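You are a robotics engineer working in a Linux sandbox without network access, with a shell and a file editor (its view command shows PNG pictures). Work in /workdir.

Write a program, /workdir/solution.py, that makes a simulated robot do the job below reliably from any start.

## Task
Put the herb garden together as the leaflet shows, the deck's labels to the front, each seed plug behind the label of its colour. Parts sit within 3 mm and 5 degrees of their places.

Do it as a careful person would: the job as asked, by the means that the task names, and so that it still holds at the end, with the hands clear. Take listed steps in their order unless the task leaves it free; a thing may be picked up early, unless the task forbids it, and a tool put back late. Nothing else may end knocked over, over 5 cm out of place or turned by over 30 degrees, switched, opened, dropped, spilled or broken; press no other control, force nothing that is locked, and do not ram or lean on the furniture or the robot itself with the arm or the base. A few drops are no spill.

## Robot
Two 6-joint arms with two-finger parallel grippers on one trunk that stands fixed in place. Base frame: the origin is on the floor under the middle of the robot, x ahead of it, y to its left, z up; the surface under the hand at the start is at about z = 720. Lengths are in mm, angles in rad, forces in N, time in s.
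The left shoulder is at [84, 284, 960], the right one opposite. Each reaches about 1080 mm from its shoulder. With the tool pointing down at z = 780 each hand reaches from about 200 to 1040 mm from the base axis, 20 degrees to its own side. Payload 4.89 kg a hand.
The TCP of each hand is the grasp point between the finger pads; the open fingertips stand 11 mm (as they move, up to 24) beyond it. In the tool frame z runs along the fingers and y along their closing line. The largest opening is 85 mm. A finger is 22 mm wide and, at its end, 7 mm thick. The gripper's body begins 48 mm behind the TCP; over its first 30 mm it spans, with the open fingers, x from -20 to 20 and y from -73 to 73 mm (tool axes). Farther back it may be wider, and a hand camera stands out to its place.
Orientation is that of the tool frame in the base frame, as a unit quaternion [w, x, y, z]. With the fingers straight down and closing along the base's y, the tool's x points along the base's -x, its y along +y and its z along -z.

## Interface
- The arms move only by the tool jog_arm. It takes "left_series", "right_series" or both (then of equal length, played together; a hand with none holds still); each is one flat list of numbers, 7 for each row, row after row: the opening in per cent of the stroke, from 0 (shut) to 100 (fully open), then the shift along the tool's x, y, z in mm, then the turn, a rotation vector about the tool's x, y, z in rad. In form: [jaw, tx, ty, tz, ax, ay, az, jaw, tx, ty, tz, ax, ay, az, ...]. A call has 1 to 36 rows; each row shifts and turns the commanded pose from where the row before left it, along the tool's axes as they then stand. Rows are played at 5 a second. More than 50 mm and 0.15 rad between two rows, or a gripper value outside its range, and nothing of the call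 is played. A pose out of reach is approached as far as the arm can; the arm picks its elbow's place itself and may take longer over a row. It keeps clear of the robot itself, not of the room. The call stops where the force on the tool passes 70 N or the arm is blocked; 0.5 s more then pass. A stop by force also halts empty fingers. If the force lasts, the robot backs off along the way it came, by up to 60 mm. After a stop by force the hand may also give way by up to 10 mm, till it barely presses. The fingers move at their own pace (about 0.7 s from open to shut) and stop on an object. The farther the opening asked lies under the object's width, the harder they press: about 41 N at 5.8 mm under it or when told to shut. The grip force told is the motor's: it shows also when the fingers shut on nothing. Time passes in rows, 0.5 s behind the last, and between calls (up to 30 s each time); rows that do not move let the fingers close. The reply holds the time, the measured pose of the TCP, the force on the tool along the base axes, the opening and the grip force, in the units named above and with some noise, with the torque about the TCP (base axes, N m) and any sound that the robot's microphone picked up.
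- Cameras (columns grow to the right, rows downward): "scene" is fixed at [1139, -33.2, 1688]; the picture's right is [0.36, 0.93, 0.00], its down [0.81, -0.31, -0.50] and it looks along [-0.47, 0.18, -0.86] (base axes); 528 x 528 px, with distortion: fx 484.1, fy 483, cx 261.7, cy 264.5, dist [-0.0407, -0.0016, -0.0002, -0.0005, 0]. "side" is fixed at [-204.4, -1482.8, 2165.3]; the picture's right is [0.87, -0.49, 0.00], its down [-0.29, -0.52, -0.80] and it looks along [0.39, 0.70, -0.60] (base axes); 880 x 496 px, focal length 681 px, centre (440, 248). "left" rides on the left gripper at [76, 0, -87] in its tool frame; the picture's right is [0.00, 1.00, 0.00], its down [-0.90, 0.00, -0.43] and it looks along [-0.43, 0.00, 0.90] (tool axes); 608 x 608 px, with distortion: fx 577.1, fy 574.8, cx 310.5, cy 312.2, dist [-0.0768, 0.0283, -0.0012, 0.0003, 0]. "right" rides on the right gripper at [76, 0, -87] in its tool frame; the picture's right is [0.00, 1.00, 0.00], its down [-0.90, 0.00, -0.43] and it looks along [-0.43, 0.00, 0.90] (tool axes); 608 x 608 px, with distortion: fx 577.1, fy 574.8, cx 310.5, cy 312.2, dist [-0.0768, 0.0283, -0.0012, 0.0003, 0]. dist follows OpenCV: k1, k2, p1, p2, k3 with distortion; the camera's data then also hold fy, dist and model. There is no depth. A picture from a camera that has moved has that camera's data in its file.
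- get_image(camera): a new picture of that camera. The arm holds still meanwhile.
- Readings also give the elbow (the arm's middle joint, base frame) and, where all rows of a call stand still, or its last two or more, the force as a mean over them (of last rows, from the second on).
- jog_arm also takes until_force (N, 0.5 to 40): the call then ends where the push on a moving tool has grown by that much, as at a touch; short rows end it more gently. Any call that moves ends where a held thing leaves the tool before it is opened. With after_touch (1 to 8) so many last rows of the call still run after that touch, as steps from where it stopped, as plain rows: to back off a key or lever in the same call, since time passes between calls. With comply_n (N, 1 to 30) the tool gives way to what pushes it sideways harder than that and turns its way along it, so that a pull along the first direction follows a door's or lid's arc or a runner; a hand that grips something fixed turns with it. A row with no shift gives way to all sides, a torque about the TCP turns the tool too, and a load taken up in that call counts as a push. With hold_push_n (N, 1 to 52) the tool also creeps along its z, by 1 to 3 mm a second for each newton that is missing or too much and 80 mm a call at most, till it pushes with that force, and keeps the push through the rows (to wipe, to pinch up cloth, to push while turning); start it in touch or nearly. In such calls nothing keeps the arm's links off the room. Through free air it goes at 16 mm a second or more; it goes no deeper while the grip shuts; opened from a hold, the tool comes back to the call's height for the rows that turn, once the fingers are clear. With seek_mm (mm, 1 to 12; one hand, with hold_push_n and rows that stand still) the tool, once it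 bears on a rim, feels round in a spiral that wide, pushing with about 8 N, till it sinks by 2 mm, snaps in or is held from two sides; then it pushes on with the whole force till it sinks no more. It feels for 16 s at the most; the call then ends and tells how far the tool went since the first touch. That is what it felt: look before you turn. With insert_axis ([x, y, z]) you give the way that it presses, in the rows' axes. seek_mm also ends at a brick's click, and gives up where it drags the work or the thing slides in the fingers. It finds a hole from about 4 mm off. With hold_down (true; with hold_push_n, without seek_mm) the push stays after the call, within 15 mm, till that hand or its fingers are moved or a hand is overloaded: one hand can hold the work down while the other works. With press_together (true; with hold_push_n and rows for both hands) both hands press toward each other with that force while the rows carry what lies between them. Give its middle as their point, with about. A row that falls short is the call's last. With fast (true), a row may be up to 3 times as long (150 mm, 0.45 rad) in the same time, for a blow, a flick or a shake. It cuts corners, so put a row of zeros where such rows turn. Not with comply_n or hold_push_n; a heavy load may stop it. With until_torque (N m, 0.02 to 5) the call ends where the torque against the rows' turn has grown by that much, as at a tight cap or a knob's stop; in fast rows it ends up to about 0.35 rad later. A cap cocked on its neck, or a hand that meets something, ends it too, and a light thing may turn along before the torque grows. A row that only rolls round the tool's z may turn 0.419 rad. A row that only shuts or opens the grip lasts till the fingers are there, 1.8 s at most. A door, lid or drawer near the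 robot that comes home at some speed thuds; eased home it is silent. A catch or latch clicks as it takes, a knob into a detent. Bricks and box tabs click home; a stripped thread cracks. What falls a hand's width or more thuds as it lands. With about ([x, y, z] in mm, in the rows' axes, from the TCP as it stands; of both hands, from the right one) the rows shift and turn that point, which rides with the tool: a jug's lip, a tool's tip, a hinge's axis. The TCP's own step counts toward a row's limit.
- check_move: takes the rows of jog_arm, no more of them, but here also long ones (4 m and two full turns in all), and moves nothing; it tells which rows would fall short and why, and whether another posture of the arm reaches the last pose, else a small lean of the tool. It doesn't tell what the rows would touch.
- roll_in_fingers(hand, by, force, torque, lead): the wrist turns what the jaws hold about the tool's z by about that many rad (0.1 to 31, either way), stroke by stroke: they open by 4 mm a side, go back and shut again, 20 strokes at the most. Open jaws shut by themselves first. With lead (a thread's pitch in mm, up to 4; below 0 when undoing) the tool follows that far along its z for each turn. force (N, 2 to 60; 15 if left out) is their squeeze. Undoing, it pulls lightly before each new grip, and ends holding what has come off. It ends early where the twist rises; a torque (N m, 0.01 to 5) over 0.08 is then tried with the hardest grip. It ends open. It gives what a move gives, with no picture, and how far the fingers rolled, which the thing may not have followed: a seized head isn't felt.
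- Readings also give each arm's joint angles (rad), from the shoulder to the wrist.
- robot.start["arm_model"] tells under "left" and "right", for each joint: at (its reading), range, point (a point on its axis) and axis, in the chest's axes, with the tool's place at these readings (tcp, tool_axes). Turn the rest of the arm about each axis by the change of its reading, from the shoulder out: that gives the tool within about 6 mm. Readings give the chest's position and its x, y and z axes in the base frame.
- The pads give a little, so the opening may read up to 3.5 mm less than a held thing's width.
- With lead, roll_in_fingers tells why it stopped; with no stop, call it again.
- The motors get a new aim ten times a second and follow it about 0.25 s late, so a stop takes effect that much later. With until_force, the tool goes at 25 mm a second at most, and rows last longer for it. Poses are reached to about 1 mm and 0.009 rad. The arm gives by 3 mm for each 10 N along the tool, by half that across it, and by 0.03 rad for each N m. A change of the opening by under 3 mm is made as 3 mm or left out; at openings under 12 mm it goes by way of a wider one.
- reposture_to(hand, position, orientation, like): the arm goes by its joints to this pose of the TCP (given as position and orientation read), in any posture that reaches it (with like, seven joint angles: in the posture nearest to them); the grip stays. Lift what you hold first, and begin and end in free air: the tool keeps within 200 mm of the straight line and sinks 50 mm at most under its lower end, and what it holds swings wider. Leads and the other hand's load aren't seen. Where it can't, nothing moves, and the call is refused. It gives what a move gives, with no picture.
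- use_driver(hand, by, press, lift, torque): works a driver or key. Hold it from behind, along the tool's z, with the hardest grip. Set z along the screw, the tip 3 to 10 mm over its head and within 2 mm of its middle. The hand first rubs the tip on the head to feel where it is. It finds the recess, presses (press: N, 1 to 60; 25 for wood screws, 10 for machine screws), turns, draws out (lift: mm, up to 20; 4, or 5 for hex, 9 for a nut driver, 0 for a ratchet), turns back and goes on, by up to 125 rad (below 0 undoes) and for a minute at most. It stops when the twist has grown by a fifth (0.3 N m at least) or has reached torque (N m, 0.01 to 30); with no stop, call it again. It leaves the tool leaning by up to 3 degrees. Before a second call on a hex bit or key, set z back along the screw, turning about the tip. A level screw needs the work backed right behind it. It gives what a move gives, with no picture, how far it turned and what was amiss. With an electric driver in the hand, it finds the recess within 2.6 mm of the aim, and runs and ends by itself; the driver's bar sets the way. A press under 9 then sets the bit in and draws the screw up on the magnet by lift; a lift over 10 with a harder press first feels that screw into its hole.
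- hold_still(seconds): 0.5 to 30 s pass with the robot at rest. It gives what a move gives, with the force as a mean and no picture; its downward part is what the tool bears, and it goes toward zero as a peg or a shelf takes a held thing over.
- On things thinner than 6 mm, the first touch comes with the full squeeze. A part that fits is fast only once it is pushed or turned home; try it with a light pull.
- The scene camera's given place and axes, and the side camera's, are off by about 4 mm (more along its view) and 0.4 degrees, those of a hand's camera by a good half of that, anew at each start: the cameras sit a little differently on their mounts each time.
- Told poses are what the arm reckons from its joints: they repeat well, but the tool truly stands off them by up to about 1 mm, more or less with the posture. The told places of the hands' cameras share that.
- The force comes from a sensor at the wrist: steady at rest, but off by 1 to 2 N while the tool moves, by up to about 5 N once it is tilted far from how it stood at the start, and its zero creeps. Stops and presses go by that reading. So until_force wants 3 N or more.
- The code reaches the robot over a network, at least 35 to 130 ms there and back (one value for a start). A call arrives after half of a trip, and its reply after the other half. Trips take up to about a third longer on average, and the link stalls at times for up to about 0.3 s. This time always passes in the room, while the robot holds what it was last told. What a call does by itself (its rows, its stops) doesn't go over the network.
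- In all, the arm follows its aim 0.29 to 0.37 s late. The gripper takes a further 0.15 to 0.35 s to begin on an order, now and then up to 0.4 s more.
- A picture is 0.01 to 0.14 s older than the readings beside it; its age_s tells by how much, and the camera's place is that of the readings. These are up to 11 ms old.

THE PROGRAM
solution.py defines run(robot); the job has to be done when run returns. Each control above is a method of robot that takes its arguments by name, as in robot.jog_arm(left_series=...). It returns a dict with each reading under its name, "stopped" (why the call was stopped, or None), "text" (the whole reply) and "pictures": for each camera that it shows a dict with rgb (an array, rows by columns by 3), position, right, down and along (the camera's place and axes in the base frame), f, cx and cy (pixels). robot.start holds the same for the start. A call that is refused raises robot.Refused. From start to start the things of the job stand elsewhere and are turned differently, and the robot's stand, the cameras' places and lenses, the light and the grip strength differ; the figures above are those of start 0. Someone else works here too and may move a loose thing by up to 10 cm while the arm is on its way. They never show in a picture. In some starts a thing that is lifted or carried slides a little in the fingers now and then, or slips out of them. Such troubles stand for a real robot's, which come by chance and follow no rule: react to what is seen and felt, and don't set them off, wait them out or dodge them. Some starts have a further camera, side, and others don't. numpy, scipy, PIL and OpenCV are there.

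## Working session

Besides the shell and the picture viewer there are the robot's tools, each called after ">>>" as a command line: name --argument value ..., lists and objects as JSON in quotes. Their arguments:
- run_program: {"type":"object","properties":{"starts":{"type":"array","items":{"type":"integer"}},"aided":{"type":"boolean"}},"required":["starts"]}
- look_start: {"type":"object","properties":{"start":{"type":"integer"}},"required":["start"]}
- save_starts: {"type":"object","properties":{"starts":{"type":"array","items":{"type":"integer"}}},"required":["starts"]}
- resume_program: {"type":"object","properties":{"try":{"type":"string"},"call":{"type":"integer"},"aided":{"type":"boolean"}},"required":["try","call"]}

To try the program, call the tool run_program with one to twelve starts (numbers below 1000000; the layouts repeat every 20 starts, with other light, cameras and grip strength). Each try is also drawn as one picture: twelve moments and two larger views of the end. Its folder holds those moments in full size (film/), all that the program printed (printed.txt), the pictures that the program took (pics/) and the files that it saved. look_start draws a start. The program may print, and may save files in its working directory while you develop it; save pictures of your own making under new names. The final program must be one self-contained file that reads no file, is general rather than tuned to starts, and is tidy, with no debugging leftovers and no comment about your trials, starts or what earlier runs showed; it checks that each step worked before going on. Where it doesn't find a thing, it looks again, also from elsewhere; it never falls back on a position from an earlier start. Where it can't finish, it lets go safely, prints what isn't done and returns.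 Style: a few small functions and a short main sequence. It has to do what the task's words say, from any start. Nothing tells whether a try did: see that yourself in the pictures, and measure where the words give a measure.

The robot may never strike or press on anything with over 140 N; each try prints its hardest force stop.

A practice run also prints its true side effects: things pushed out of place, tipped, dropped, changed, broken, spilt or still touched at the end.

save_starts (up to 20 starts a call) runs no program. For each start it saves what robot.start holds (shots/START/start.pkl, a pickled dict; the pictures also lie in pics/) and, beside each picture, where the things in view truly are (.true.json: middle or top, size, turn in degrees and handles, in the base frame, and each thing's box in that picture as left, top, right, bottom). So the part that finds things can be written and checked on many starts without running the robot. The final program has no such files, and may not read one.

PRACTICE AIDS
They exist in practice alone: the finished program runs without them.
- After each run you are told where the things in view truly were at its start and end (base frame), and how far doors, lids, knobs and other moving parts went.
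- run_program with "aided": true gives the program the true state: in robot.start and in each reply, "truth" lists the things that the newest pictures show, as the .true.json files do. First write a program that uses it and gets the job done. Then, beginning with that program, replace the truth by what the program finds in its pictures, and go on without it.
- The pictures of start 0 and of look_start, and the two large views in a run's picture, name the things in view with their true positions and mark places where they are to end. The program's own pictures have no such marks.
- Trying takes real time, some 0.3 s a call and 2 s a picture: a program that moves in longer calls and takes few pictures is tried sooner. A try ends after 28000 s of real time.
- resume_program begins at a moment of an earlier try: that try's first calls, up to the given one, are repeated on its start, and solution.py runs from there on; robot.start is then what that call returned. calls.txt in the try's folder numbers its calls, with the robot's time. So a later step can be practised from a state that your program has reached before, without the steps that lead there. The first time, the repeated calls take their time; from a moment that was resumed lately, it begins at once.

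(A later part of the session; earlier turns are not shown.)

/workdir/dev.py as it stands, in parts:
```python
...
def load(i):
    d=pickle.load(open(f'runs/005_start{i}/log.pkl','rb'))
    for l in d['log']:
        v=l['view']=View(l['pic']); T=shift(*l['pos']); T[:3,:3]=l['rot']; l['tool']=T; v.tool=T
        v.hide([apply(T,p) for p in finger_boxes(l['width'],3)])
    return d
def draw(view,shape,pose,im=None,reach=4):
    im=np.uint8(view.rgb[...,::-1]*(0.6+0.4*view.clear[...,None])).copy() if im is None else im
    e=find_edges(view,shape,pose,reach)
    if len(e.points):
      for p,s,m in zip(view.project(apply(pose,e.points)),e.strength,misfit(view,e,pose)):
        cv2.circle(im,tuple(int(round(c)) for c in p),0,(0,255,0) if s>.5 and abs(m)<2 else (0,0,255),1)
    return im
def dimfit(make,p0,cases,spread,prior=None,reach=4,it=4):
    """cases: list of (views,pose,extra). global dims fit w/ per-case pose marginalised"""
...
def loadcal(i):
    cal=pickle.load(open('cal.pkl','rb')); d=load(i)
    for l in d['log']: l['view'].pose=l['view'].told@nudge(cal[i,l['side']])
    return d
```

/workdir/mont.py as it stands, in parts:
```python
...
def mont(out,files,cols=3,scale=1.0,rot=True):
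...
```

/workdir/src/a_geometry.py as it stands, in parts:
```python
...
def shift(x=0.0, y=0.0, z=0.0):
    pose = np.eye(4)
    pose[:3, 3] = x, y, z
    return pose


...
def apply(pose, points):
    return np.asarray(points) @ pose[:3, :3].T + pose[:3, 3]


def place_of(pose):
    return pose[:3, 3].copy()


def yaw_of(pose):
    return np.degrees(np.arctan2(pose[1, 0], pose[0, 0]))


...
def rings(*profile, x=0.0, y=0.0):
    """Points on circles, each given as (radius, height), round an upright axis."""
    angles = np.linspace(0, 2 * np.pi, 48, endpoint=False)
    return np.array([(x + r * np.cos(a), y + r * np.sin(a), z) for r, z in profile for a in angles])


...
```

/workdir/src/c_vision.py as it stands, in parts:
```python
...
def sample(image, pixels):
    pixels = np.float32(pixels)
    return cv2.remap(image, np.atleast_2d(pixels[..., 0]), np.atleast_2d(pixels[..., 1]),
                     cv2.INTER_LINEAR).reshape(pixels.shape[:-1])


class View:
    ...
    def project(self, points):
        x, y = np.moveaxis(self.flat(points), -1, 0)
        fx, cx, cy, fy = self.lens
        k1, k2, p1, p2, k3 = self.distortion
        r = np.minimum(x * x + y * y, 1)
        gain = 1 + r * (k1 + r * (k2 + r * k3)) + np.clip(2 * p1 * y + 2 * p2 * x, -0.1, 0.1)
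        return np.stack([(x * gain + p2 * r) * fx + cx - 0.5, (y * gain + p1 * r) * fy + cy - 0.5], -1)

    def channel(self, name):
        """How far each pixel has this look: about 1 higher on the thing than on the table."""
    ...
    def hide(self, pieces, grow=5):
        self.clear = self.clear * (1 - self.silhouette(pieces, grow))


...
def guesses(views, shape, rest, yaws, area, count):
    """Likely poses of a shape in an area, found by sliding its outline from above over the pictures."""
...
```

```bash
cd /workdir && cat dev.py lib0.py t6.py t4.py t2.py solution.py mont.py
```

```text
import pickle,glob,sys,time
for f in sorted(glob.glob('src/*.py')): exec(compile(open(f).read(),f,'exec'))
from mont import mont
np.set_printoptions(precision=2,suppress=True,linewidth=200)
def load(i):
    d=pickle.load(open(f'runs/005_start{i}/log.pkl','rb'))
    for l in d['log']:
        v=l['view']=View(l['pic']); T=shift(*l['pos']); T[:3,:3]=l['rot']; l['tool']=T; v.tool=T
        v.hide([apply(T,p) for p in finger_boxes(l['width'],3)])
    return d
def draw(view,shape,pose,im=None,reach=4):
    im=np.uint8(view.rgb[...,::-1]*(0.6+0.4*view.clear[...,None])).copy() if im is None else im
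    e=find_edges(view,shape,pose,reach)
    if len(e.points):
      for p,s,m in zip(view.project(apply(pose,e.points)),e.strength,misfit(view,e,pose)):
        cv2.circle(im,tuple(int(round(c)) for c in p),0,(0,255,0) if s>.5 and abs(m)<2 else (0,0,255),1)
    return im
def dimfit(make,p0,cases,spread,prior=None,reach=4,it=4):
    """cases: list of (views,pose,extra). global dims fit w/ per-case pose marginalised"""
    p=np.array(p0,float); poses=[c[1] for c in cases]; spread=np.array(spread,float); fr=np.flatnonzero(spread)
    for k in range(it):
        H=np.eye(len(p))*0.1; g=np.zeros(len(p)); sc=[]
        for j,(vs,P0,ex) in enumerate(cases):
            sh=make(p,ex); f=fit(vs,sh,P0,spread,10); P=poses[j]=f.pose; sc.append(f.score); Js=[];rs=[];ws=[]
            for v in vs:
                e=find_edges(v,sh,P,reach)
                if not len(e.points): continue
                r=misfit(v,e,P); J=[]
                base=v.project(apply(P,e.points))
                def dist(s2):
                    o=np.zeros(len(r))
                    for ix in set(e.piece):
                        W=apply(P,s2[ix].points); c=W[hull_of(v.flat(W)*1000)]; c=np.vstack([c,c[:1]]); c=np.vstack([np.linspace(a,b,max(1,int(norm(a-b)/4)),endpoint=False) for a,b in zip(c,c[1:])])
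                        poly=np.float32(v.project(c))
                        for n in np.flatnonzero(e.piece==ix): o[n]=cv2.pointPolygonTest(poly,tuple(map(float,base[n])),True)
                    return o
                d0=dist(sh)
                for u in np.eye(len(p)): J.append((dist(make(p+0.3*u,ex))-d0)/0.3)
                F=shift(*place_of(P))
                for u in np.eye(6)[fr]: J.append((misfit(v,e,F@nudge(0.01*u)@inverse(F)@P)-r)/0.01)
                Js.append(np.array(J)); rs.append(r); ws.append(e.strength/(1+(r/1.5)**2)**2/4)
            if not Js: continue
            J=np.hstack(Js); r=np.concatenate(rs); w=np.concatenate(ws); A=(J*w)@J.T; b=(J*w)@r; n=len(p)
            st=np.r_[place_of(P)-place_of(P0),0,0,0][fr]; b[n:]+=st/spread[fr]**2
            C=A[:n,n:]@inverse(A[n:,n:]+np.diag(spread[fr]**-2.)); H+=A[:n,:n]-C@A[n:,:n]; g+=b[:n]-C@b[n:]
        p-=np.linalg.solve(H,g); print(p,'score %.2f'%np.mean(sc))
    return p,poses
def loadcal(i):
    cal=pickle.load(open('cal.pkl','rb')); d=load(i)
    for l in d['log']: l['view'].pose=l['view'].told@nudge(cal[i,l['side']])
    return d
import numpy as np, cv2, pickle
from scipy.spatial.transform import Rotation as Rot
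DOWN = np.diag([-1.0, 1.0, -1.0])
def rz(a): return Rot.from_euler('z', a).as_matrix()
def ry(a): return Rot.from_euler('y', a).as_matrix()
def tool(yaw=0.0, pitch=0.0):
    return rz(np.radians(yaw)) @ ry(-np.radians(pitch)) @ DOWN
class Hand:
    def __init__(s, robot, side):
        s.robot, s.side = robot, side
        s.read(robot.start); s.jaw = min(100, s.width/0.85)
        s.p, s.R = s.pos.copy(), s.rot.copy()
    def read(s, r):
        s.last = r
        s.pos = np.array(r[s.side+'_position'], float)
        w,x,y,z = r[s.side+'_orientation']
        s.rot = Rot.from_quat([x,y,z,w]).as_matrix()
        s.width = r[s.side+'_width']; s.force = np.array(r[s.side+'_wrist_force'])
    def rows(s, pts, step=40, astep=0.14):
        out=[]; p,R=s.pos.copy(),s.rot.copy()
        for q,Q,j in pts:
            q = p if q is None else np.array(q,float); Q = R if Q is None else Q
            if j is not None: s.jaw=j/0.85
            rv = Rot.from_matrix(R.T@Q).as_rotvec()
            n = int(max(1,np.ceil(np.linalg.norm(q-p)/step),np.ceil(np.linalg.norm(rv)/astep)))
            d=(q-p)/n; dR=Rot.from_rotvec(rv/n).as_matrix()
            for i in range(n):
                out.append([min(100,s.jaw),*(R.T@d),*(rv/n)]); R=R@dR
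            p=q
        return out
    def go(s, *pts, step=40, verbose=False, **kw):
        rows=s.rows(pts,step)
        for i in range(0,len(rows),36):
            r=s.robot.jog_arm(**{s.side+'_series':[float(v) for row in rows[i:i+36] for v in row]},**kw)
            s.read(r)
            if r['stopped']: break
        print(s.side,'t',r['clock'],'want',pts[-1][0],'at',s.pos,'w',s.width,'F',s.force,'T',r[s.side+'_torque'],r['stopped'])
        if verbose: print(r['text'], list(r), list(r['pictures']))
        return r
    def cam_to(s, target, dist, yaw=0, pitch=0):
        R=tool(yaw,pitch)
        c=np.array(target)-dist*(R@np.array([-0.428,0,0.904]))
        return c-R@np.array([76,0,-87.]),R,None
    def look(s):
        r=s.robot.get_image(camera=s.side); return r
from dev import *
AREA=((180,1050),(-720,820)); UP=shift(z=720)
K={'tank':(TANK,range(0,180,4),3),'deck':(DECK,range(0,360,5),3),'lamp':(LAMP,range(0,180,4),3),'stand':(STAND,range(0,180,10),4),'post':(POST,[0],5),'pot':(POT,[0],8),'dome':(DOME,[0],12),**{h:(plug_shape(h),[0],2) for h in HUES}}
R={}
for i in range(10):
    d=loadcal(i); vs=[l['view'] for l in d['log'] if l['tag']=='survey']; s=f'{i}'
    for k,(sh,yaws,n) in K.items():
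        t=time.time(); G=guesses(vs,sh,UP,yaws,AREA,n); t1=time.time()
        F=[fit(vs,sh,g,(30,30,0,0,0,20*(len(yaws)>1))) for g in G]; R[i,k]=F
        s+=f' {k} '+','.join('%d'%(f.score*100) for f in F)
        if i==0: s+=f'({t1-t:.1f}+{time.time()-t1:.1f}s)'
    print(s,flush=True)
pickle.dump({k:[tuple(f) for f in F] for k,F in R.items()},open('det.pkl','wb'))
from dev import *
TANK=[Piece('dark',rings((8.4,70),x=s*162)) for s in(-1,1)]
def pads(w):
    f=fingers(w); return [Piece('dark',f[0],(1,2)),Piece(None,f[1]),Piece(None,f[2]),Piece('dark',f[3],(4,5)),Piece(None,f[4]),Piece(None,f[5])]
out={};PP=[]
for i in range(10):
    d=load(i); t=d['truth'][0]; P0=shift(*t['centre'][:2],720)@turn(z=t['yaw'])
    for side in('left','right'):
        ls=[l for l in d['log'] if l['side']==side]; vs=[l['view'] for l in ls if l['tag'] in('tank','hole','survey')]
        M=np.mean([inverse(l['tool'])@l['view'].told for l in ls],0)
        E=[]
        for v in vs:
            f=fit([v],TANK,P0,(10,10,3,0,0,2),14); E.append(find_edges(v,TANK,f.pose,3))
        def err(q):
            o=[]
            for v,e in zip(vs,E):
                v.pose=v.told@nudge(q[:6]); pts=e.points.copy(); s=np.sign(pts[:,0]); c=np.c_[s*162,0*s,70+0*s]; pts=c+(pts-c)*(1+q[13]/8.4); pts[:,0]+=s*q[12]
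                o.append(misfit(v,e._replace(points=pts),P0@nudge(q[6:12])))
            return np.concatenate(o)
        w=np.concatenate([e.strength for e in E]); q=np.zeros(14)
        for sc in (20,3,1): q=solve(err,w,[3,3,3,.5,.5,.5,9,9,0,0,0,5,2,1],sc,q)
        out[i,side]=q[:6]
        # pads
        res=[]
        for tag in('survey','grip'):
            l=[l for l in ls if l['tag']==tag][0]; v=View(l['pic']); v.pose=M@nudge(q[:6]); sh=pads(l['width'])
            f=fit([v],sh,np.eye(4),(5,5,5,0,0,0),14); res+=[*place_of(f.pose),f.score]
            if i==0 and side=='left': PP.append(draw(v,sh,f.pose))
        print(i,side[0],q[:6],q[[6,7,11,12,13]],'rms %.2f'%np.median(abs(err(q))[w>.5]),np.array(res))
pickle.dump(out,open('cal.pkl','wb')); mont('v/a.png',[p[300:] for p in PP],2,1.3,False)
import pickle,numpy as np,cv2
from mont import mont; from cam0 import *
def cap(p,z):
    W=p-242*z; d=W[:2]-[60,420]; a=np.arctan2(d[1],d[0])+np.arcsin(134/np.hypot(*d))
    lat=np.array([-np.sin(a),np.cos(a),0]); f=np.cross(z,lat); f/=np.linalg.norm(f)
    return (W-100*f+182*lat).round(),round(np.degrees(a))
ims=[]
for i in range(10):
    d=pickle.load(open(f'runs/005_start{i}/log.pkl','rb'))
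    a=VP(d['log'][0]['pic']); ys=np.arange(500,800,0.5); out=[]
    for x in (330,440):
        px=a.project(np.c_[ys*0+x,ys,ys*0+757]).astype(np.float32)
        c=cv2.remap(cv2.GaussianBlur(a.im,(0,0),1),px[None,:,0],px[None,:,1],1)[0].astype(float)
        s=np.log((c[:,2]+3)/(c[:,0]+3)); g=s[:-6]-s[6:]; g[(c[6:].max(1)==0)|(c[6:,0]>190)]=0; k=np.where(g>0.7*g[g<0.45].max())[0][0]; out.append(ys[k+3])
    T=d['truth']; dk=T[1]; t=np.radians(dk['yaw']); rib=np.array(dk['centre'])+39.5*np.array([-np.sin(t),np.cos(t),0])
    print(i,'sill',out,'rib',rib.round()[:2],cap(rib,np.array([0,0,-1])),[ (cap(l['pos'],l['rot'][:,2])) for l in d['log'][:2]], [(t['centre'][:2],cap(np.array(t['centre']),np.array([0,0,-1]))) for t in T if t['name']=='net pot' and t['centre'][1]>500])
    if i in(2,3,9,8): ims.append(a.plane([0,0,799],[1,0,0],[0,1,0],(300,600),(520,700),0.8,40,1.5))
mont('v/a.png',ims,4,1,False)
import numpy as np, cv2, pickle
from scipy.spatial.transform import Rotation as Rot
DOWN = np.diag([-1.0, 1.0, -1.0])
def rz(a): return Rot.from_euler('z', a).as_matrix()
def ry(a): return Rot.from_euler('y', a).as_matrix()
def tool(yaw=0.0, pitch=0.0):
    return rz(np.radians(yaw)) @ ry(-np.radians(pitch)) @ DOWN
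class Hand:
    def __init__(s, robot, side):
        s.robot, s.side = robot, side
        s.read(robot.start); s.jaw = min(100, s.width/0.85)
        s.p, s.R = s.pos.copy(), s.rot.copy()
    def read(s, r):
        s.last = r
        s.pos = np.array(r[s.side+'_position'], float)
        w,x,y,z = r[s.side+'_orientation']
        s.rot = Rot.from_quat([x,y,z,w]).as_matrix()
        s.width = r[s.side+'_width']; s.force = np.array(r[s.side+'_wrist_force'])
    def rows(s, pts, step=40, astep=0.14):
        out=[]; p,R=s.pos.copy(),s.rot.copy()
        for q,Q,j in pts:
            q = p if q is None else np.array(q,float); Q = R if Q is None else Q
            if j is not None: s.jaw=j/0.85
            rv = Rot.from_matrix(R.T@Q).as_rotvec()
            n = int(max(1,np.ceil(np.linalg.norm(q-p)/step),np.ceil(np.linalg.norm(rv)/astep)))
            d=(q-p)/n; dR=Rot.from_rotvec(rv/n).as_matrix()
            for i in range(n):
                out.append([min(100,s.jaw),*(R.T@d),*(rv/n)]); R=R@dR
            p=q
        return out
    def go(s, *pts, step=40, verbose=False, **kw):
        rows=s.rows(pts,step)
        for i in range(0,len(rows),36):
            r=s.robot.jog_arm(**{s.side+'_series':[float(v) for row in rows[i:i+36] for v in row]},**kw)
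            s.read(r)
            if r['stopped']: break
        print(s.side,'t',r['clock'],'want',pts[-1][0],'at',s.pos,'w',s.width,'F',s.force,'T',r[s.side+'_torque'],r['stopped'])
        if verbose: print(r['text'], list(r), list(r['pictures']))
        return r
    def cam_to(s, target, dist, yaw=0, pitch=0):
        R=tool(yaw,pitch)
        c=np.array(target)-dist*(R@np.array([-0.428,0,0.904]))
        return c-R@np.array([76,0,-87.]),R,None
    def look(s):
        r=s.robot.get_image(camera=s.side); return r
import io,contextlib
def campose(c,yaw,pitch):
    R=tool(yaw,pitch); return np.array(c)-R@np.array([76,0,-87.]),R,None
def run(robot):
  with contextlib.redirect_stdout(io.StringIO()):
    H={s:Hand(robot,s) for s in ('left','right')}
    T=robot.start['truth']; tank=np.array(T[0]['centre']); a=np.radians(T[0]['yaw']); u=np.array([np.cos(a),np.sin(a),0])
    if u[1]<0: u=-u
    log=[]
    park={'left':[330,470,1150],'right':[330,-470,1150]}
    for s,h in H.items(): h.go((h.pos+[0,0,60],None,None),(park[s],tool(),None))
    def shot(h,pose,tag):
        h.go(pose,(None,None,None),(None,None,None)); p=h.look()['pictures'][h.side]
        log.append(dict(tag=tag,side=h.side,pic=p,pos=h.pos,rot=h.rot,width=h.width,want=pose[0]))
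    for s,h in H.items():
        ys=(480,170) if s=='left' else (-330,-20)
        for c,p in (((450,ys[0],1280),-25),((560,ys[0],1270),-5),((560,ys[1],1270),-5),((450,ys[1],1280),-25)):
            shot(h,campose(c,0,p),'survey')
        top=tank+[0,0,35]
        shot(h,h.cam_to(top,400,0,0),'tank')
        shot(h,h.cam_to(top,400,0,25),'front')
        e=top-162*u
        for yaw,d in ((-60,280),(-60,160),(0,160),(60,160),(60,280)):
            shot(h,h.cam_to(e,d,yaw,0),'hole')
        shot(h,h.cam_to(top,280,0,0)[:2]+(35,),'grip')
        h.jaw=100
        if s=='left':
            d=np.array(T[1]['centre']); shot(h,h.cam_to(d,380,0,-10),'deck')
        else:
            shot(h,h.cam_to(T[7]['centre'],230,0,0),'dome'); shot(h,h.cam_to(T[9]['centre'],230,0,0),'plug')
        h.go((h.pos+[0,0,100],None,None),(park[s],tool(),None))
    pickle.dump(dict(log=log,truth=T),open('log.pkl','wb'))
import sys,cv2,numpy as np
def mont(out,files,cols=3,scale=1.0,rot=True):
    ims=[]
    for f in files:
        im=cv2.imread(f) if isinstance(f,str) else f
        if rot: im=im[::-1,::-1].copy()
        im=cv2.resize(im,None,fx=scale,fy=scale,interpolation=cv2.INTER_CUBIC if scale>=1 else cv2.INTER_AREA)
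        if isinstance(f,str): cv2.putText(im,f.split('/')[-1][:-4],(3,14),0,0.5,(0,255,255),1)
        ims.append(im)
    h=max(i.shape[0] for i in ims); w=max(i.shape[1] for i in ims)
    ims=[cv2.copyMakeBorder(i,0,h-i.shape[0],0,w-i.shape[1],0) for i in ims]
    while len(ims)%cols: ims.append(ims[0]*0)
    cv2.imwrite(out,np.vstack([np.hstack(ims[i:i+cols]) for i in range(0,len(ims),cols)]))
if __name__=='__main__':
    mont(sys.argv[1],sys.argv[4:],int(sys.argv[2]),float(sys.argv[3]))
```

View /workdir/start0/pics/000_scene.png

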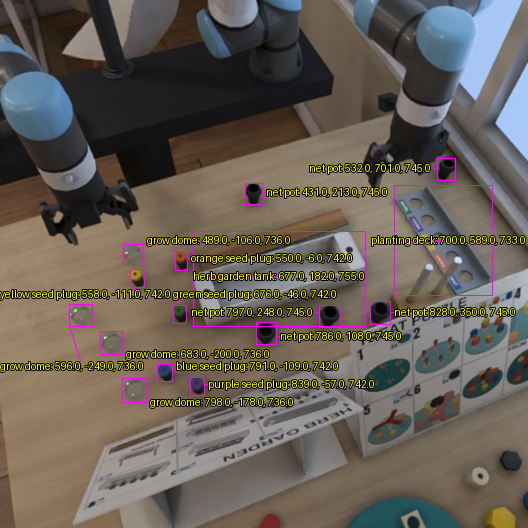

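```bash
cd /workdir && cat cam0.py && ls runs/005_start0 runs/005_start0/pics runs/003_start12/* runs/004_start0/* runs/002_start0/* | head -150 && python3 -c "
from dev import *
d=load(0)
print(d['truth'])
mont('v/a.png',[l['pic']['rgb'][...,::-1] for l in d['log'] if l['tag']=='survey'],4,0.8)
"
```

```text
import numpy as np, cv2, json
class V:
    def __init__(s,f):
        d=json.load(open(f[:-4]+'.json')); s.im=cv2.imread(f)
        s.pos=np.array(d['position']); s.A=np.array([d['right'],d['down'],d['along']]).T
        s.K=np.array([[d['f'],0,d['cx']],[0,d.get('fy',d['f']),d['cy']],[0,0,1]]); s.dist=np.array(d.get('dist',[0]*5),float)
    def project(s,P):
        c=(np.asarray(P,float)-s.pos)@s.A; x=c[...,0]/c[...,2]; y=c[...,1]/c[...,2]; r=x*x+y*y
        k1,k2,p1,p2,k3=s.dist; g=1+k1*r+k2*r*r
        return np.stack([(x*g+2*p1*x*y+p2*(r+2*x*x))*s.K[0,0]+s.K[0,2]-.5,(y*g+p1*(r+2*y*y)+2*p2*x*y)*s.K[1,1]+s.K[1,2]-.5],-1)
    def plane(s,o,ex,ey,rx,ry,res,grid=10,gain=1.0):
        X,Y=np.meshgrid(np.arange(rx[0],rx[1],res),np.arange(ry[1],ry[0],-res))
        P=np.array(o)+X[...,None]*np.array(ex)+Y[...,None]*np.array(ey)
        m=s.project(P).astype(np.float32); im=cv2.remap(s.im,m[...,0],m[...,1],cv2.INTER_CUBIC)
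        im=(255*(im/255.)**(1/gain)).astype(np.uint8)
        ov=im.copy()
        for x in range(int(np.ceil(rx[0]/grid))*grid,int(rx[1]),grid):
            u=int(round((x-rx[0])/res)); cv2.line(ov,(u,0),(u,9999),(0,255,255),1)
        for y in range(int(np.ceil(ry[0]/grid))*grid,int(ry[1]),grid):
            v=int(round((ry[1]-y)/res)); cv2.line(ov,(0,v),(9999,v),(0,255,255),1)
        im=cv2.addWeighted(im,0.8,ov,0.2,0)
        for x in range(int(np.ceil(rx[0]/grid))*grid,int(rx[1]),grid): cv2.putText(im,str(x),(int((x-rx[0])/res)+1,10),0,0.35,(0,255,255),1)
        for y in range(int(np.ceil(ry[0]/grid))*grid,int(ry[1]),grid): cv2.putText(im,str(y),(1,int((ry[1]-y)/res)-1),0,0.35,(0,255,255),1)
        return im
class VP(V):
    def __init__(s,d):
        s.im=d['rgb'][...,::-1].copy()
        s.pos=np.array(d['position']); s.A=np.array([d['right'],d['down'],d['along']]).T
        s.K=np.array([[d['f'],0,d['cx']],[0,d.get('fy',d['f']),d['cy']],[0,0,1]]); s.dist=np.array(d.get('dist',[0]*5),float)
def ray(v,px):
    q=cv2.undistortPoints(np.array([[px]],float)+.5,v.K,v.dist)[0,0]; d=v.A@np.array([*q,1]); return d/np.linalg.norm(d)
def tri(obs):
    A=np.zeros((3,3)); b=np.zeros(3)
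    for v,px in obs:
        d=ray(v,px); M=np.eye(3)-np.outer(d,d); A+=M; b+=M@v.pos
    return np.linalg.solve(A,b)
runs/002_start0/calls.txt
runs/002_start0/film.png
runs/002_start0/printed.txt
runs/002_start0/solution.py
runs/004_start0/calls.txt
runs/004_start0/film.png
runs/004_start0/printed.txt
runs/004_start0/solution.py

runs/002_start0/film:
00_0s.png
01_6s.png
02_11s.png
03_11s.png
04_17s.png
05_22s.png
06_28s.png
07_34s.png
08_39s.png
09_39s.png
10_45s.png
11_48s.png

runs/002_start0/pics:
000_left.json
000_left.png
000_right.json
000_right.png
000_scene.json
000_scene.png
000_side.json
000_side.png
002_right.json
002_right.png
004_right.json
004_right.png
007_right.json
007_right.png
009_right.json
009_right.png
011_right.json
011_right.png
013_right.json
013_right.png
016_right.json
016_right.png
018_right.json
018_right.png
020_right.json
020_right.png
023_right.json
023_right.png
026_right.json
026_right.png
029_right.json
029_right.png
031_right.json
031_right.png
034_right.json
034_right.png
036_right.json
036_right.png
038_right.json
038_right.png
041_right.json
041_right.png
044_left.json
044_left.png
048_left.json
048_left.png
052_left.json
052_left.png

runs/003_start12/pics:
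000_left.json
000_left.png
000_right.json
000_right.png
000_scene.json
000_scene.png
000_side.json
000_side.png

runs/004_start0/film:
00_0s.png
01_6s.png
02_12s.png
03_17s.png
04_23s.png
05_29s.png
06_29s.png
07_34s.png
08_39s.png
09_46s.png
10_51s.png
11_51s.png

runs/004_start0/pics:
000_left.json
000_left.png
000_right.json
000_right.png
000_scene.json
000_scene.png
000_side.json
000_side.png
042_right.json
042_right.png
046_right.json
046_right.png
049_right.json
049_right.png
051_right.json
051_right.png
052_left.json
052_left.png
054_right.json
054_right.png
055_left.json
055_left.png

runs/005_start0:
calls.txt
film
film.png
log.pkl
pics
printed.txt
solution.py

runs/005_start0/pics:
000_left.json
000_left.png
000_right.json
000_right.png
000_scene.json
000_scene.png
000_side.json
000_side.png
005_left.json
005_left.png
007_left.json
007_left.png
010_left.json
010_left.png
012_left.json
012_left.png
014_left.json
014_left.png
017_left.json
[{'name': 'herb garden tank', 'centre': [677.0, 182.0, 755.0], 'size': [360.0, 100.0, 70.0], 'yaw': -92.0, 'tilt': 0, 'foot_top_z': [720.0, 790.0]}, {'name': 'planting deck', 'centre': [700.0, 589.0, 733.0], 'size': [288.0, 91.0, 26.0], 'yaw': 0.0, 'tilt': 0, 'foot_top_z': [720.0, 746.0]}, {'name': 'net pot', 'centre': [786.0, 108.0, 745.0], 'size': [41.0, 41.0, 50.0], 'yaw': -152.0, 'tilt': 0, 'foot_top_z': [720.0, 770.0]}, {'name': 'green seed plug', 'centre': [676.0, -46.0, 742.0], 'size': [25.0, 25.0, 44.0], 'yaw': -15.0, 'tilt': 0, 'foot_top_z': [720.0, 764.0]}, {'name': 'grow dome', 'centre': [489.0, -106.0, 736.0], 'size': [42.0, 42.0, 33.0], 'yaw': 158.0, 'tilt': 0, 'foot_top_z': [720.0, 753.0]}, {'name': 'net pot', 'centre': [431.0, 213.0, 745.0], 'size': [41.0, 41.0, 50.0], 'yaw': -80.0, 'tilt': 0, 'foot_top_z': [720.0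, 770.0]}, {'name': 'purple seed plug', 'centre': [839.0, -57.0, 742.0], 'size': [25.0, 25.0, 44.0], 'yaw': 26.0, 'tilt': 0, 'foot_top_z': [720.0, 764.0]}, {'name': 'grow dome', 'centre': [683.0, -200.0, 736.0], 'size': [42.0, 42.0, 33.0], 'yaw': -106.0, 'tilt': 0, 'foot_top_z': [720.0, 753.0]}, {'name': 'net pot', 'centre': [828.0, 350.0, 745.0], 'size': [41.0, 41.0, 50.0], 'yaw': 173.0, 'tilt': 0, 'foot_top_z': [720.0, 770.0]}, {'name': 'yellow seed plug', 'centre': [558.0, -111.0, 742.0], 'size': [25.0, 25.0, 44.0], 'yaw': 51.0, 'tilt': 0, 'foot_top_z': [720.0, 764.0]}, {'name': 'grow dome', 'centre': [596.0, -249.0, 736.0], 'size': [42.0, 42.0, 33.0], 'yaw': -147.0, 'tilt': 0, 'foot_top_z': [720.0, 753.0]}, {'name': 'net pot', 'centre': [532.0, 701.0, 745.0], 'size': [41.0, 41.0, 50.0], 'yaw': -141.0, 'tilt': 0, 'foot_top_z': [720.0, 770.0]}, {'name': 'orange seed plug', 'centre': [550.0, -6.0, 742.0], 'size': [25.0, 25.0, 44.0], 'yaw': -52.0, 'tilt': 0, 'foot_top_z': [720.0, 764.0]}, {'name': 'grow dome', 'centre': [798.0, -178.0, 736.0], 'size': [42.0, 42.0, 33.0], 'yaw': 93.0, 'tilt': 0, 'foot_top_z': [720.0, 753.0]}, {'name': 'net pot', 'centre': [797.0, 248.0, 745.0], 'size': [41.0, 41.0, 50.0], 'yaw': -80.0, 'tilt': 0, 'foot_top_z': [720.0, 770.0]}, {'name': 'blue seed plug', 'centre': [791.0, -109.0, 742.0], 'size': [25.0, 25.0, 44.0], 'yaw': 38.0, 'tilt': 0, 'foot_top_z': [720.0, 764.0]}]
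```

View /workdir/v/a.png

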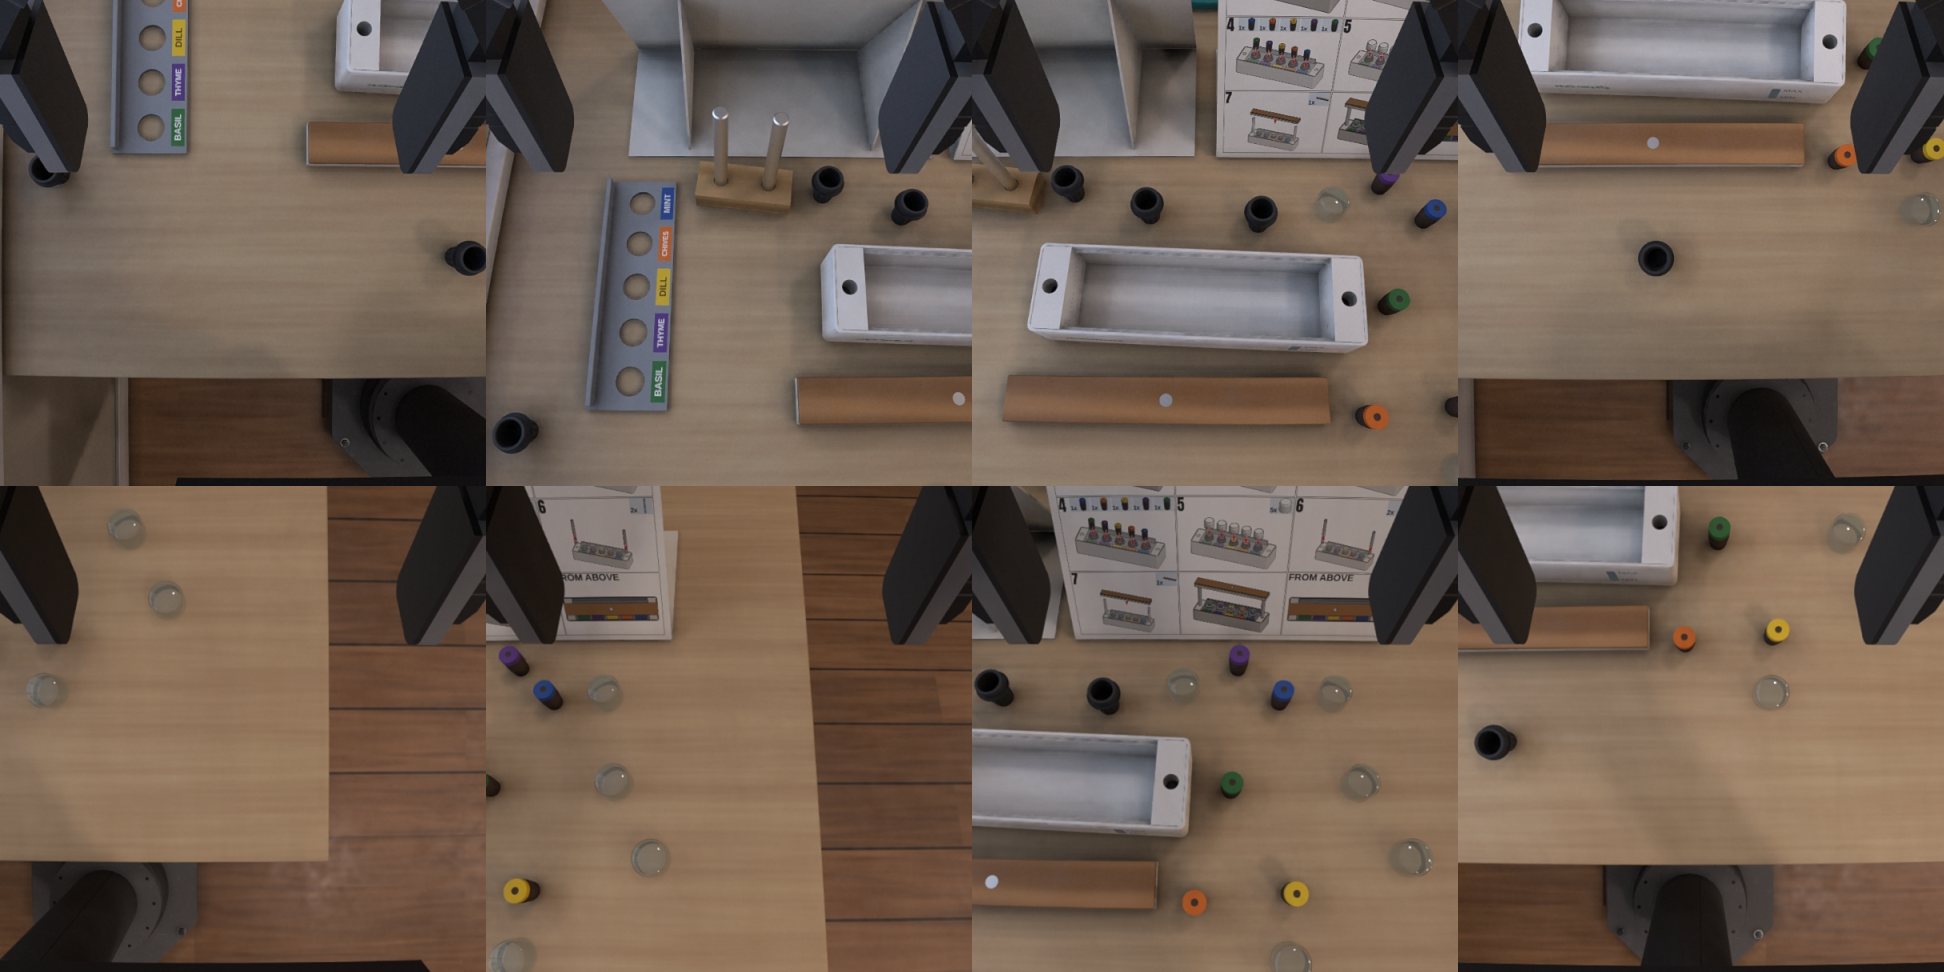

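```bash
cd /workdir && cat > t7.py <<'E'
from dev import *
R=pickle.load(open('det.pkl','rb'))
ims=[]
for i in range(10):
    d=loadcal(i)
    ls=[l for l in d['log'] if l['side']=='left' and l['tag'] in('survey',)]
    F=sorted(R[i,'stand'],key=lambda f:-f[1]); P=F[0][0]
    print(i,place_of(P),yaw_of(P),F[0][1])
    best=max(ls,key=lambda l:-norm(l['view'].project(place_of(P)+[0,0,60])-[304,250]))
    v=best['view']; c=np.int32(v.project(place_of(P)+[0,0,80]))
    im=cv2.copyMakeBorder(best['pic']['rgb'][...,::-1],300,300,300,300,0)[c[1]+300-110:c[1]+300+110,c[0]+300-110:c[0]+300+110]
    ims.append(im)
mont('v/a.png',ims,5,1.7)
E
python3 t7.py
```

```text
0 [567.42  99.52 720.  ] 89.68845529998686 0.5596153846153846
1 [534.79   2.34 720.  ] 88.4593242203559 0.3884119505882263
2 [318.25 108.93 720.  ] 88.91184708602881 0.7948773512133845
3 [593.92  76.3  720.  ] 86.65423349402582 0.603410875751772
4 [592.23 -96.64 720.  ] 90.49626457673955 0.45681818181818185
5 [472.75 -13.39 720.  ] 90.38421435989348 0.5756880733944955
6 [525.26 145.4  720.  ] 90.62654885376008 0.5640795559186812
7 [331.   -97.72 720.  ] 76.43014664104105 0.7088797830045224
8 [513.91  72.21 720.  ] 79.0108985584345 0.4888888888888889
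9 [632.1   81.38 720.  ] 84.78649207793036 0.6608678707709679
```

View /workdir/v/a.png

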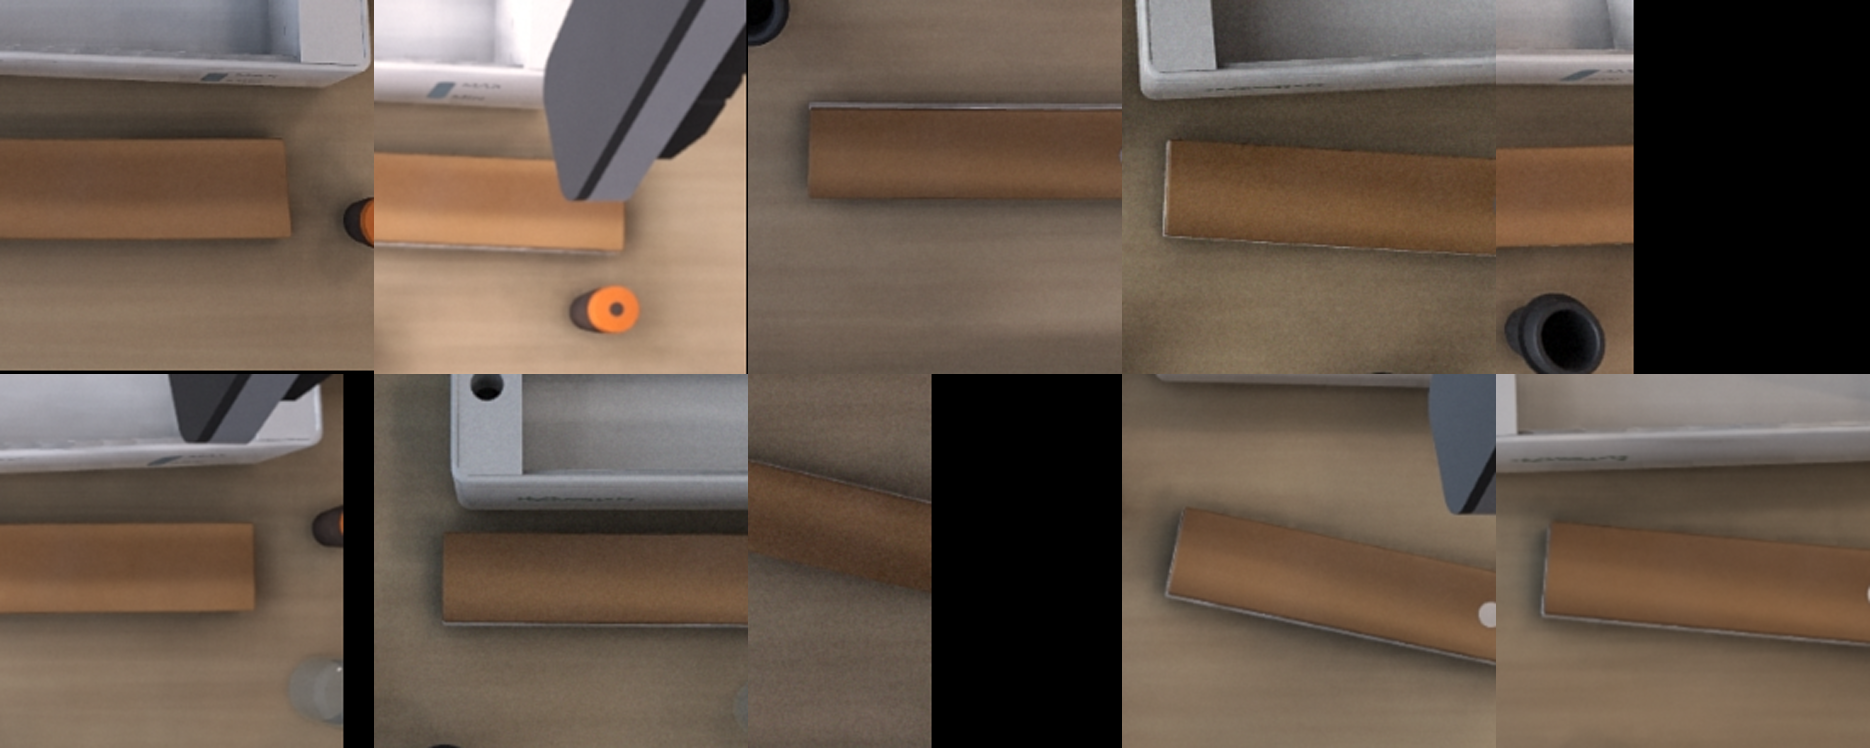

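```bash
cd /workdir && cat > t7.py <<'E'
from dev import *
R=pickle.load(open('det.pkl','rb'))
ims=[];AREA=((180,1050),(-720,820)); UP=shift(z=720);S={}
for i in range(10):
    d=loadcal(i)
    vs=[l['view'] for l in d['log'] if l['tag'] in('survey',)]
    for k,sh in(('tank',TANK),('deck',DECK),('lamp',LAMP)):
        P=R[i,k][0][0]
        for v in vs: v.hide([apply(P,p.points) for p in sh])
    F=sorted([fit(vs,STAND,g) for g in guesses(vs,STAND,UP,range(0,180,10),((250,950),(100,650)),4)],key=lambda f:-f.score); P=F[0][0]
    S[i]=P
    print(i,place_of(P),yaw_of(P),[round(f.score,2) for f in F])
    ls=[l for l in d['log'] if l['side']=='left' and l['tag'] in('survey',)]
    best=max(ls,key=lambda l:-norm(l['view'].project(place_of(P)+[0,0,60])-[304,250]))
    v=best['view']; c=np.int32(v.project(place_of(P)+[0,0,80]))
    im=cv2.copyMakeBorder(draw(v,STAND,P),300,300,300,300,0)[c[1]+300-110:c[1]+300+110,c[0]+300-110:c[0]+300+110]
    ims.append(im)
mont('v/a.png',ims,5,1.7); pickle.dump(S,open('stand.pkl','wb'))
E
python3 t7.py
```

```text
0 [845.23 553.62 720.  ] 89.77649612535637 [0.61, 0.46, 0.32, 0.25]
1 [771.88 396.61 720.  ] 91.0751733363105 [0.69, 0.48, 0.27, 0.24]
2 [666.72 200.56 720.  ] 86.29096568492169 [0.66, 0.34, 0.33, 0.31]
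3 [725.8  615.76 720.  ] -0.09278368473814481 [0.35, 0.33, 0.18, 0.15]
4 [257.85 484.01 720.  ] 90.06049188661164 [0.47, 0.36, 0.3, 0.22]
5 [696.53 340.69 720.  ] 62.645156001690175 [0.62, 0.31, 0.3, 0.26]
6 [760.23 178.74 720.  ] 99.16724630413343 [0.65, 0.65, 0.31, 0.3]
7 [730.53 373.59 720.  ] 99.96827476103584 [0.75, 0.75, 0.31, 0.28]
8 [613.71 629.28 720.  ] 0.17434359481213738 [0.4, 0.3, 0.3, 0.15]
9 [737.69 629.25 720.  ] 0.24705936255986694 [0.43, 0.41, 0.31, 0.14]
```

View /workdir/v/a.png

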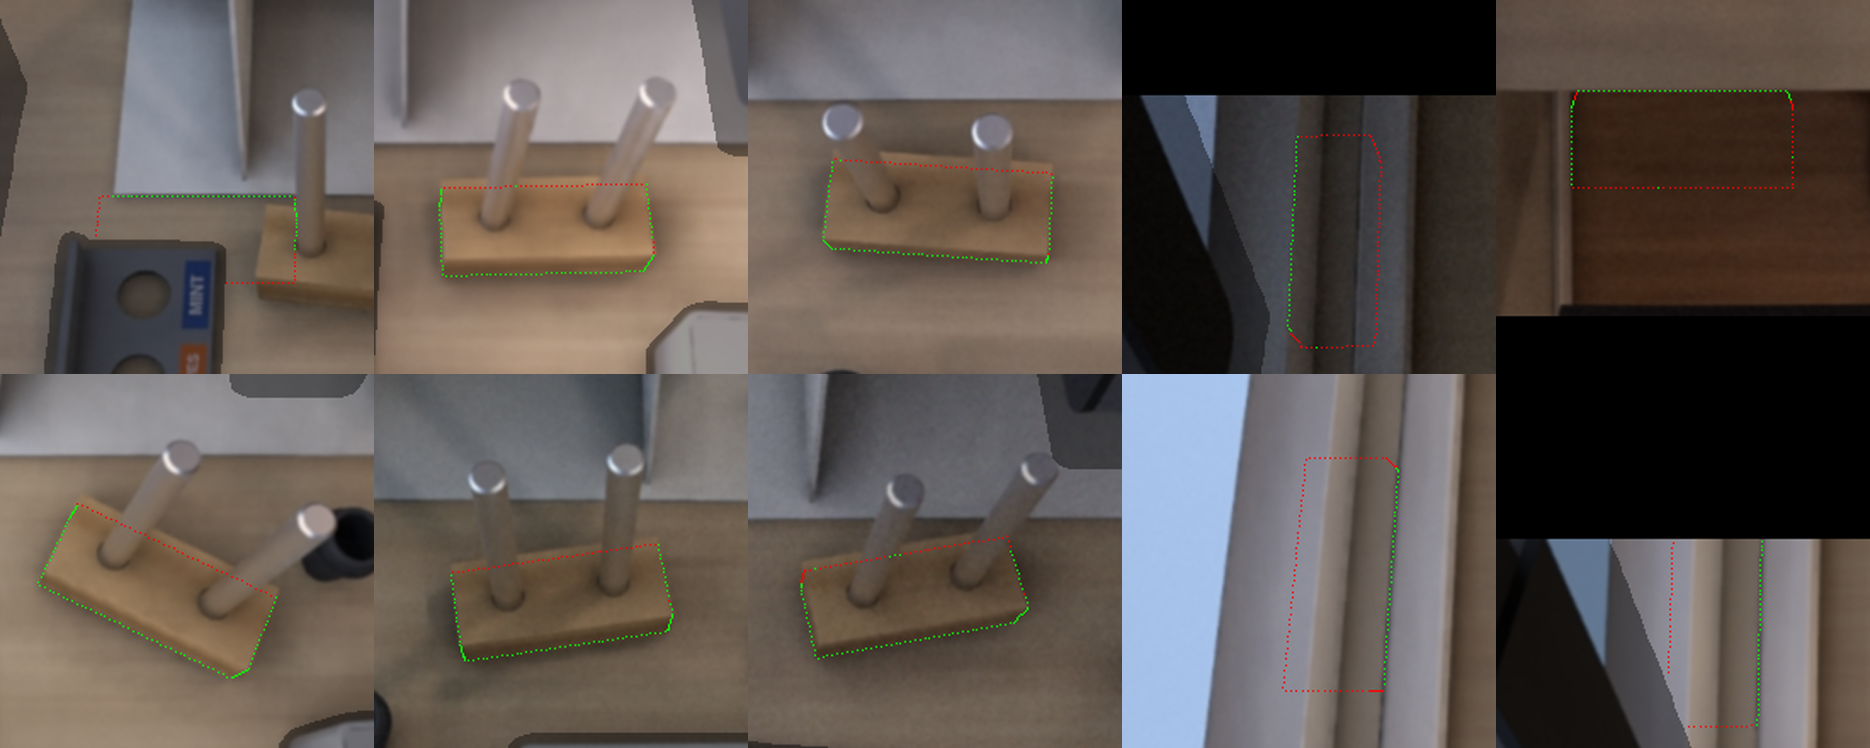

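```bash
cd /workdir && cat > t8.py <<'E'
from dev import *
R=pickle.load(open('det.pkl','rb')); S=pickle.load(open('stand.pkl','rb'))
def seen(d,P,tags=('survey','tank','front','hole','grip','deck','dome','plug'),n=6):
    vs=[l['view'] for l in d['log'] if l['tag'] in tags and sample(l['view'].clear,l['view'].project(place_of(P)+[0,0,20])[None])[0]>.99]
    return sorted(vs,key=lambda v:norm(place_of(v.pose)-place_of(P)))[:n]
C={k:[] for k in('stand','lamp','pot','plug','dome','tank')}
for i in (1,2,5,6,7):
    d=loadcal(i)
    C['stand'].append((seen(d,S[i]),S[i],None))
    P=R[i,'lamp'][0][0]; C['lamp'].append((seen(d,P),P,None))
    P=R[i,'tank'][0][0]; C['tank'].append((seen(d,P),P,None))
    for t in d['truth']:
        P=shift(*t['centre'][:2],720); k=t['name'].split()[-1]
        if k in('pot','plug','dome'): C[k].append((seen(d,P,n=3),P,t['name'].split()[0]))
    del d
print('stand'); p,PS=dimfit(lambda p,e:[Piece('warm',box((-p[0],p[0]),(-p[1],p[1]),(0,p[2])))],[60,25,30],C['stand'],ON_TABLE)
print('lamp'); dimfit(lambda p,e:[Piece("grey", rings((p[3], p[2]))),Piece('warm',box((-p[0],p[0]),(-p[1],p[1]),(p[4],p[2])))],[180,25,18,7,15],C['lamp'],ON_TABLE)
XY=(30,30,0,0,0,0)
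print('pot'); dimfit(lambda p,e:[Piece("dark", rings((p[0], 37.5), (p[0], 49), (p[0]-1, 50)), [1, 2]),Piece("dark", rings((p[1], p[2]), (p[1], p[2]+2.5)), [0, 2]),Piece("dark", rings((p[3], 0), (p[4], 30), (p[4], 35)), [0, 1])],[17.3,20.5,35,12,15.4],C['pot'],XY)
print('plug'); dimfit(lambda p,e:[Piece(e, rings((p[0], p[1]), (p[0], p[2]))), Piece("dark", rings((p[3], 0), (p[4], 20), (p[4], 35)), [0])],[12.5,35,44,10.5,12.5],C['plug'],XY)
print('dome'); dimfit(lambda p,e:[Piece("clear", rings((p[0], 0), (p[1], 22), (p[2], 29), (p[3], 33)))],[21,21,19,14],C['dome'],(1,1,0,0,0,0))
print('tank'); dimfit(lambda p,e:[Piece("dark", rings((p[0], 70), x=x)) for x in SOCKETS] + [Piece("grey", np.vstack([rings((7, 0), (10, 4), (10, 68.5), (9, 70), x=x, y=y) for x in (-p[1], p[1]) for y in (-p[2], p[2])]))],[8.2,170,40],C['tank'],ON_TABLE)
print([ (place_of(P),yaw_of(P)) for P in PS])
E
python3 t8.py
```

```text
stand
[59.88 24.95 31.01] score 0.79
[59.82 24.91 31.54] score 0.79
[59.8  24.88 31.86] score 0.79
[59.79 24.85 32.  ] score 0.79
lamp
[179.85  25.01  18.65   7.01  15.49] score 0.78
[179.77  25.02  19.13   7.04  15.96] score 0.82
[179.72  25.01  19.51   7.08  16.35] score 0.83
[179.68  25.01  19.76   7.12  16.61] score 0.83
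pot
[17.39 20.34 35.61 12.16 15.84] score 0.87
[17.45 20.28 36.02 12.24 16.01] score 0.88
[17.48 20.26 36.24 12.27 16.1 ] score 0.88
[17.51 20.25 36.36 12.27 16.18] score 0.88
plug
[12.4  35.18 43.72 10.32 12.45] score 0.74
[12.38 35.3  43.61 10.26 12.43] score 0.74
[12.37 35.36 43.58 10.24 12.42] score 0.74
[12.37 35.39 43.56 10.23 12.42] score 0.74
dome
[20.43 20.68 19.04 15.06] score 0.55
[20.01 20.45 19.02 15.39] score 0.65
[19.69 20.3  19.03 15.71] score 0.74
[19.47 20.18 19.04 15.96] score 0.79
tank
[  8.21 169.84  40.03] score 0.69
[  8.22 169.73  40.04] score 0.69
[  8.23 169.66  40.05] score 0.69
[  8.23 169.62  40.05] score 0.69
[(array([774.67, 396.6 , 720.  ]), np.float64(91.1481830316279)), (array([669.44, 200.35, 720.  ]), np.float64(85.97830267537343)), (array([699.28, 339.39, 720.  ]), np.float64(62.4389073823334)), (array([762.87, 179.81, 720.  ]), np.float64(98.87894749297324)), (array([733.29, 374.07, 720.  ]), np.float64(100.00931572972524))]
```

```bash
cd /workdir && cat > t9.py <<'E'
from dev import *
ims=[];ch=[]
for i in range(0,10,2):
    d=loadcal(i); l=[l for l in d['log'] if l['tag']=='dome'][0]; v=l['view']; t=d['truth'][7]
    c=np.int32(v.project(np.array(t['centre'])))
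    s=np.s_[c[1]-75:c[1]+75,c[0]-75:c[0]+75]
    ims.append(l['pic']['rgb'][...,::-1][s])
    a=v.channel('clear')[s]; ch.append(cv2.cvtColor(np.uint8(np.clip(100+100*(a-np.median(a[:10])),0,255)),8))
mont('v/a.png',ims+ch,5,2.5)
E
python3 t9.py
```

```text
(no output)
```

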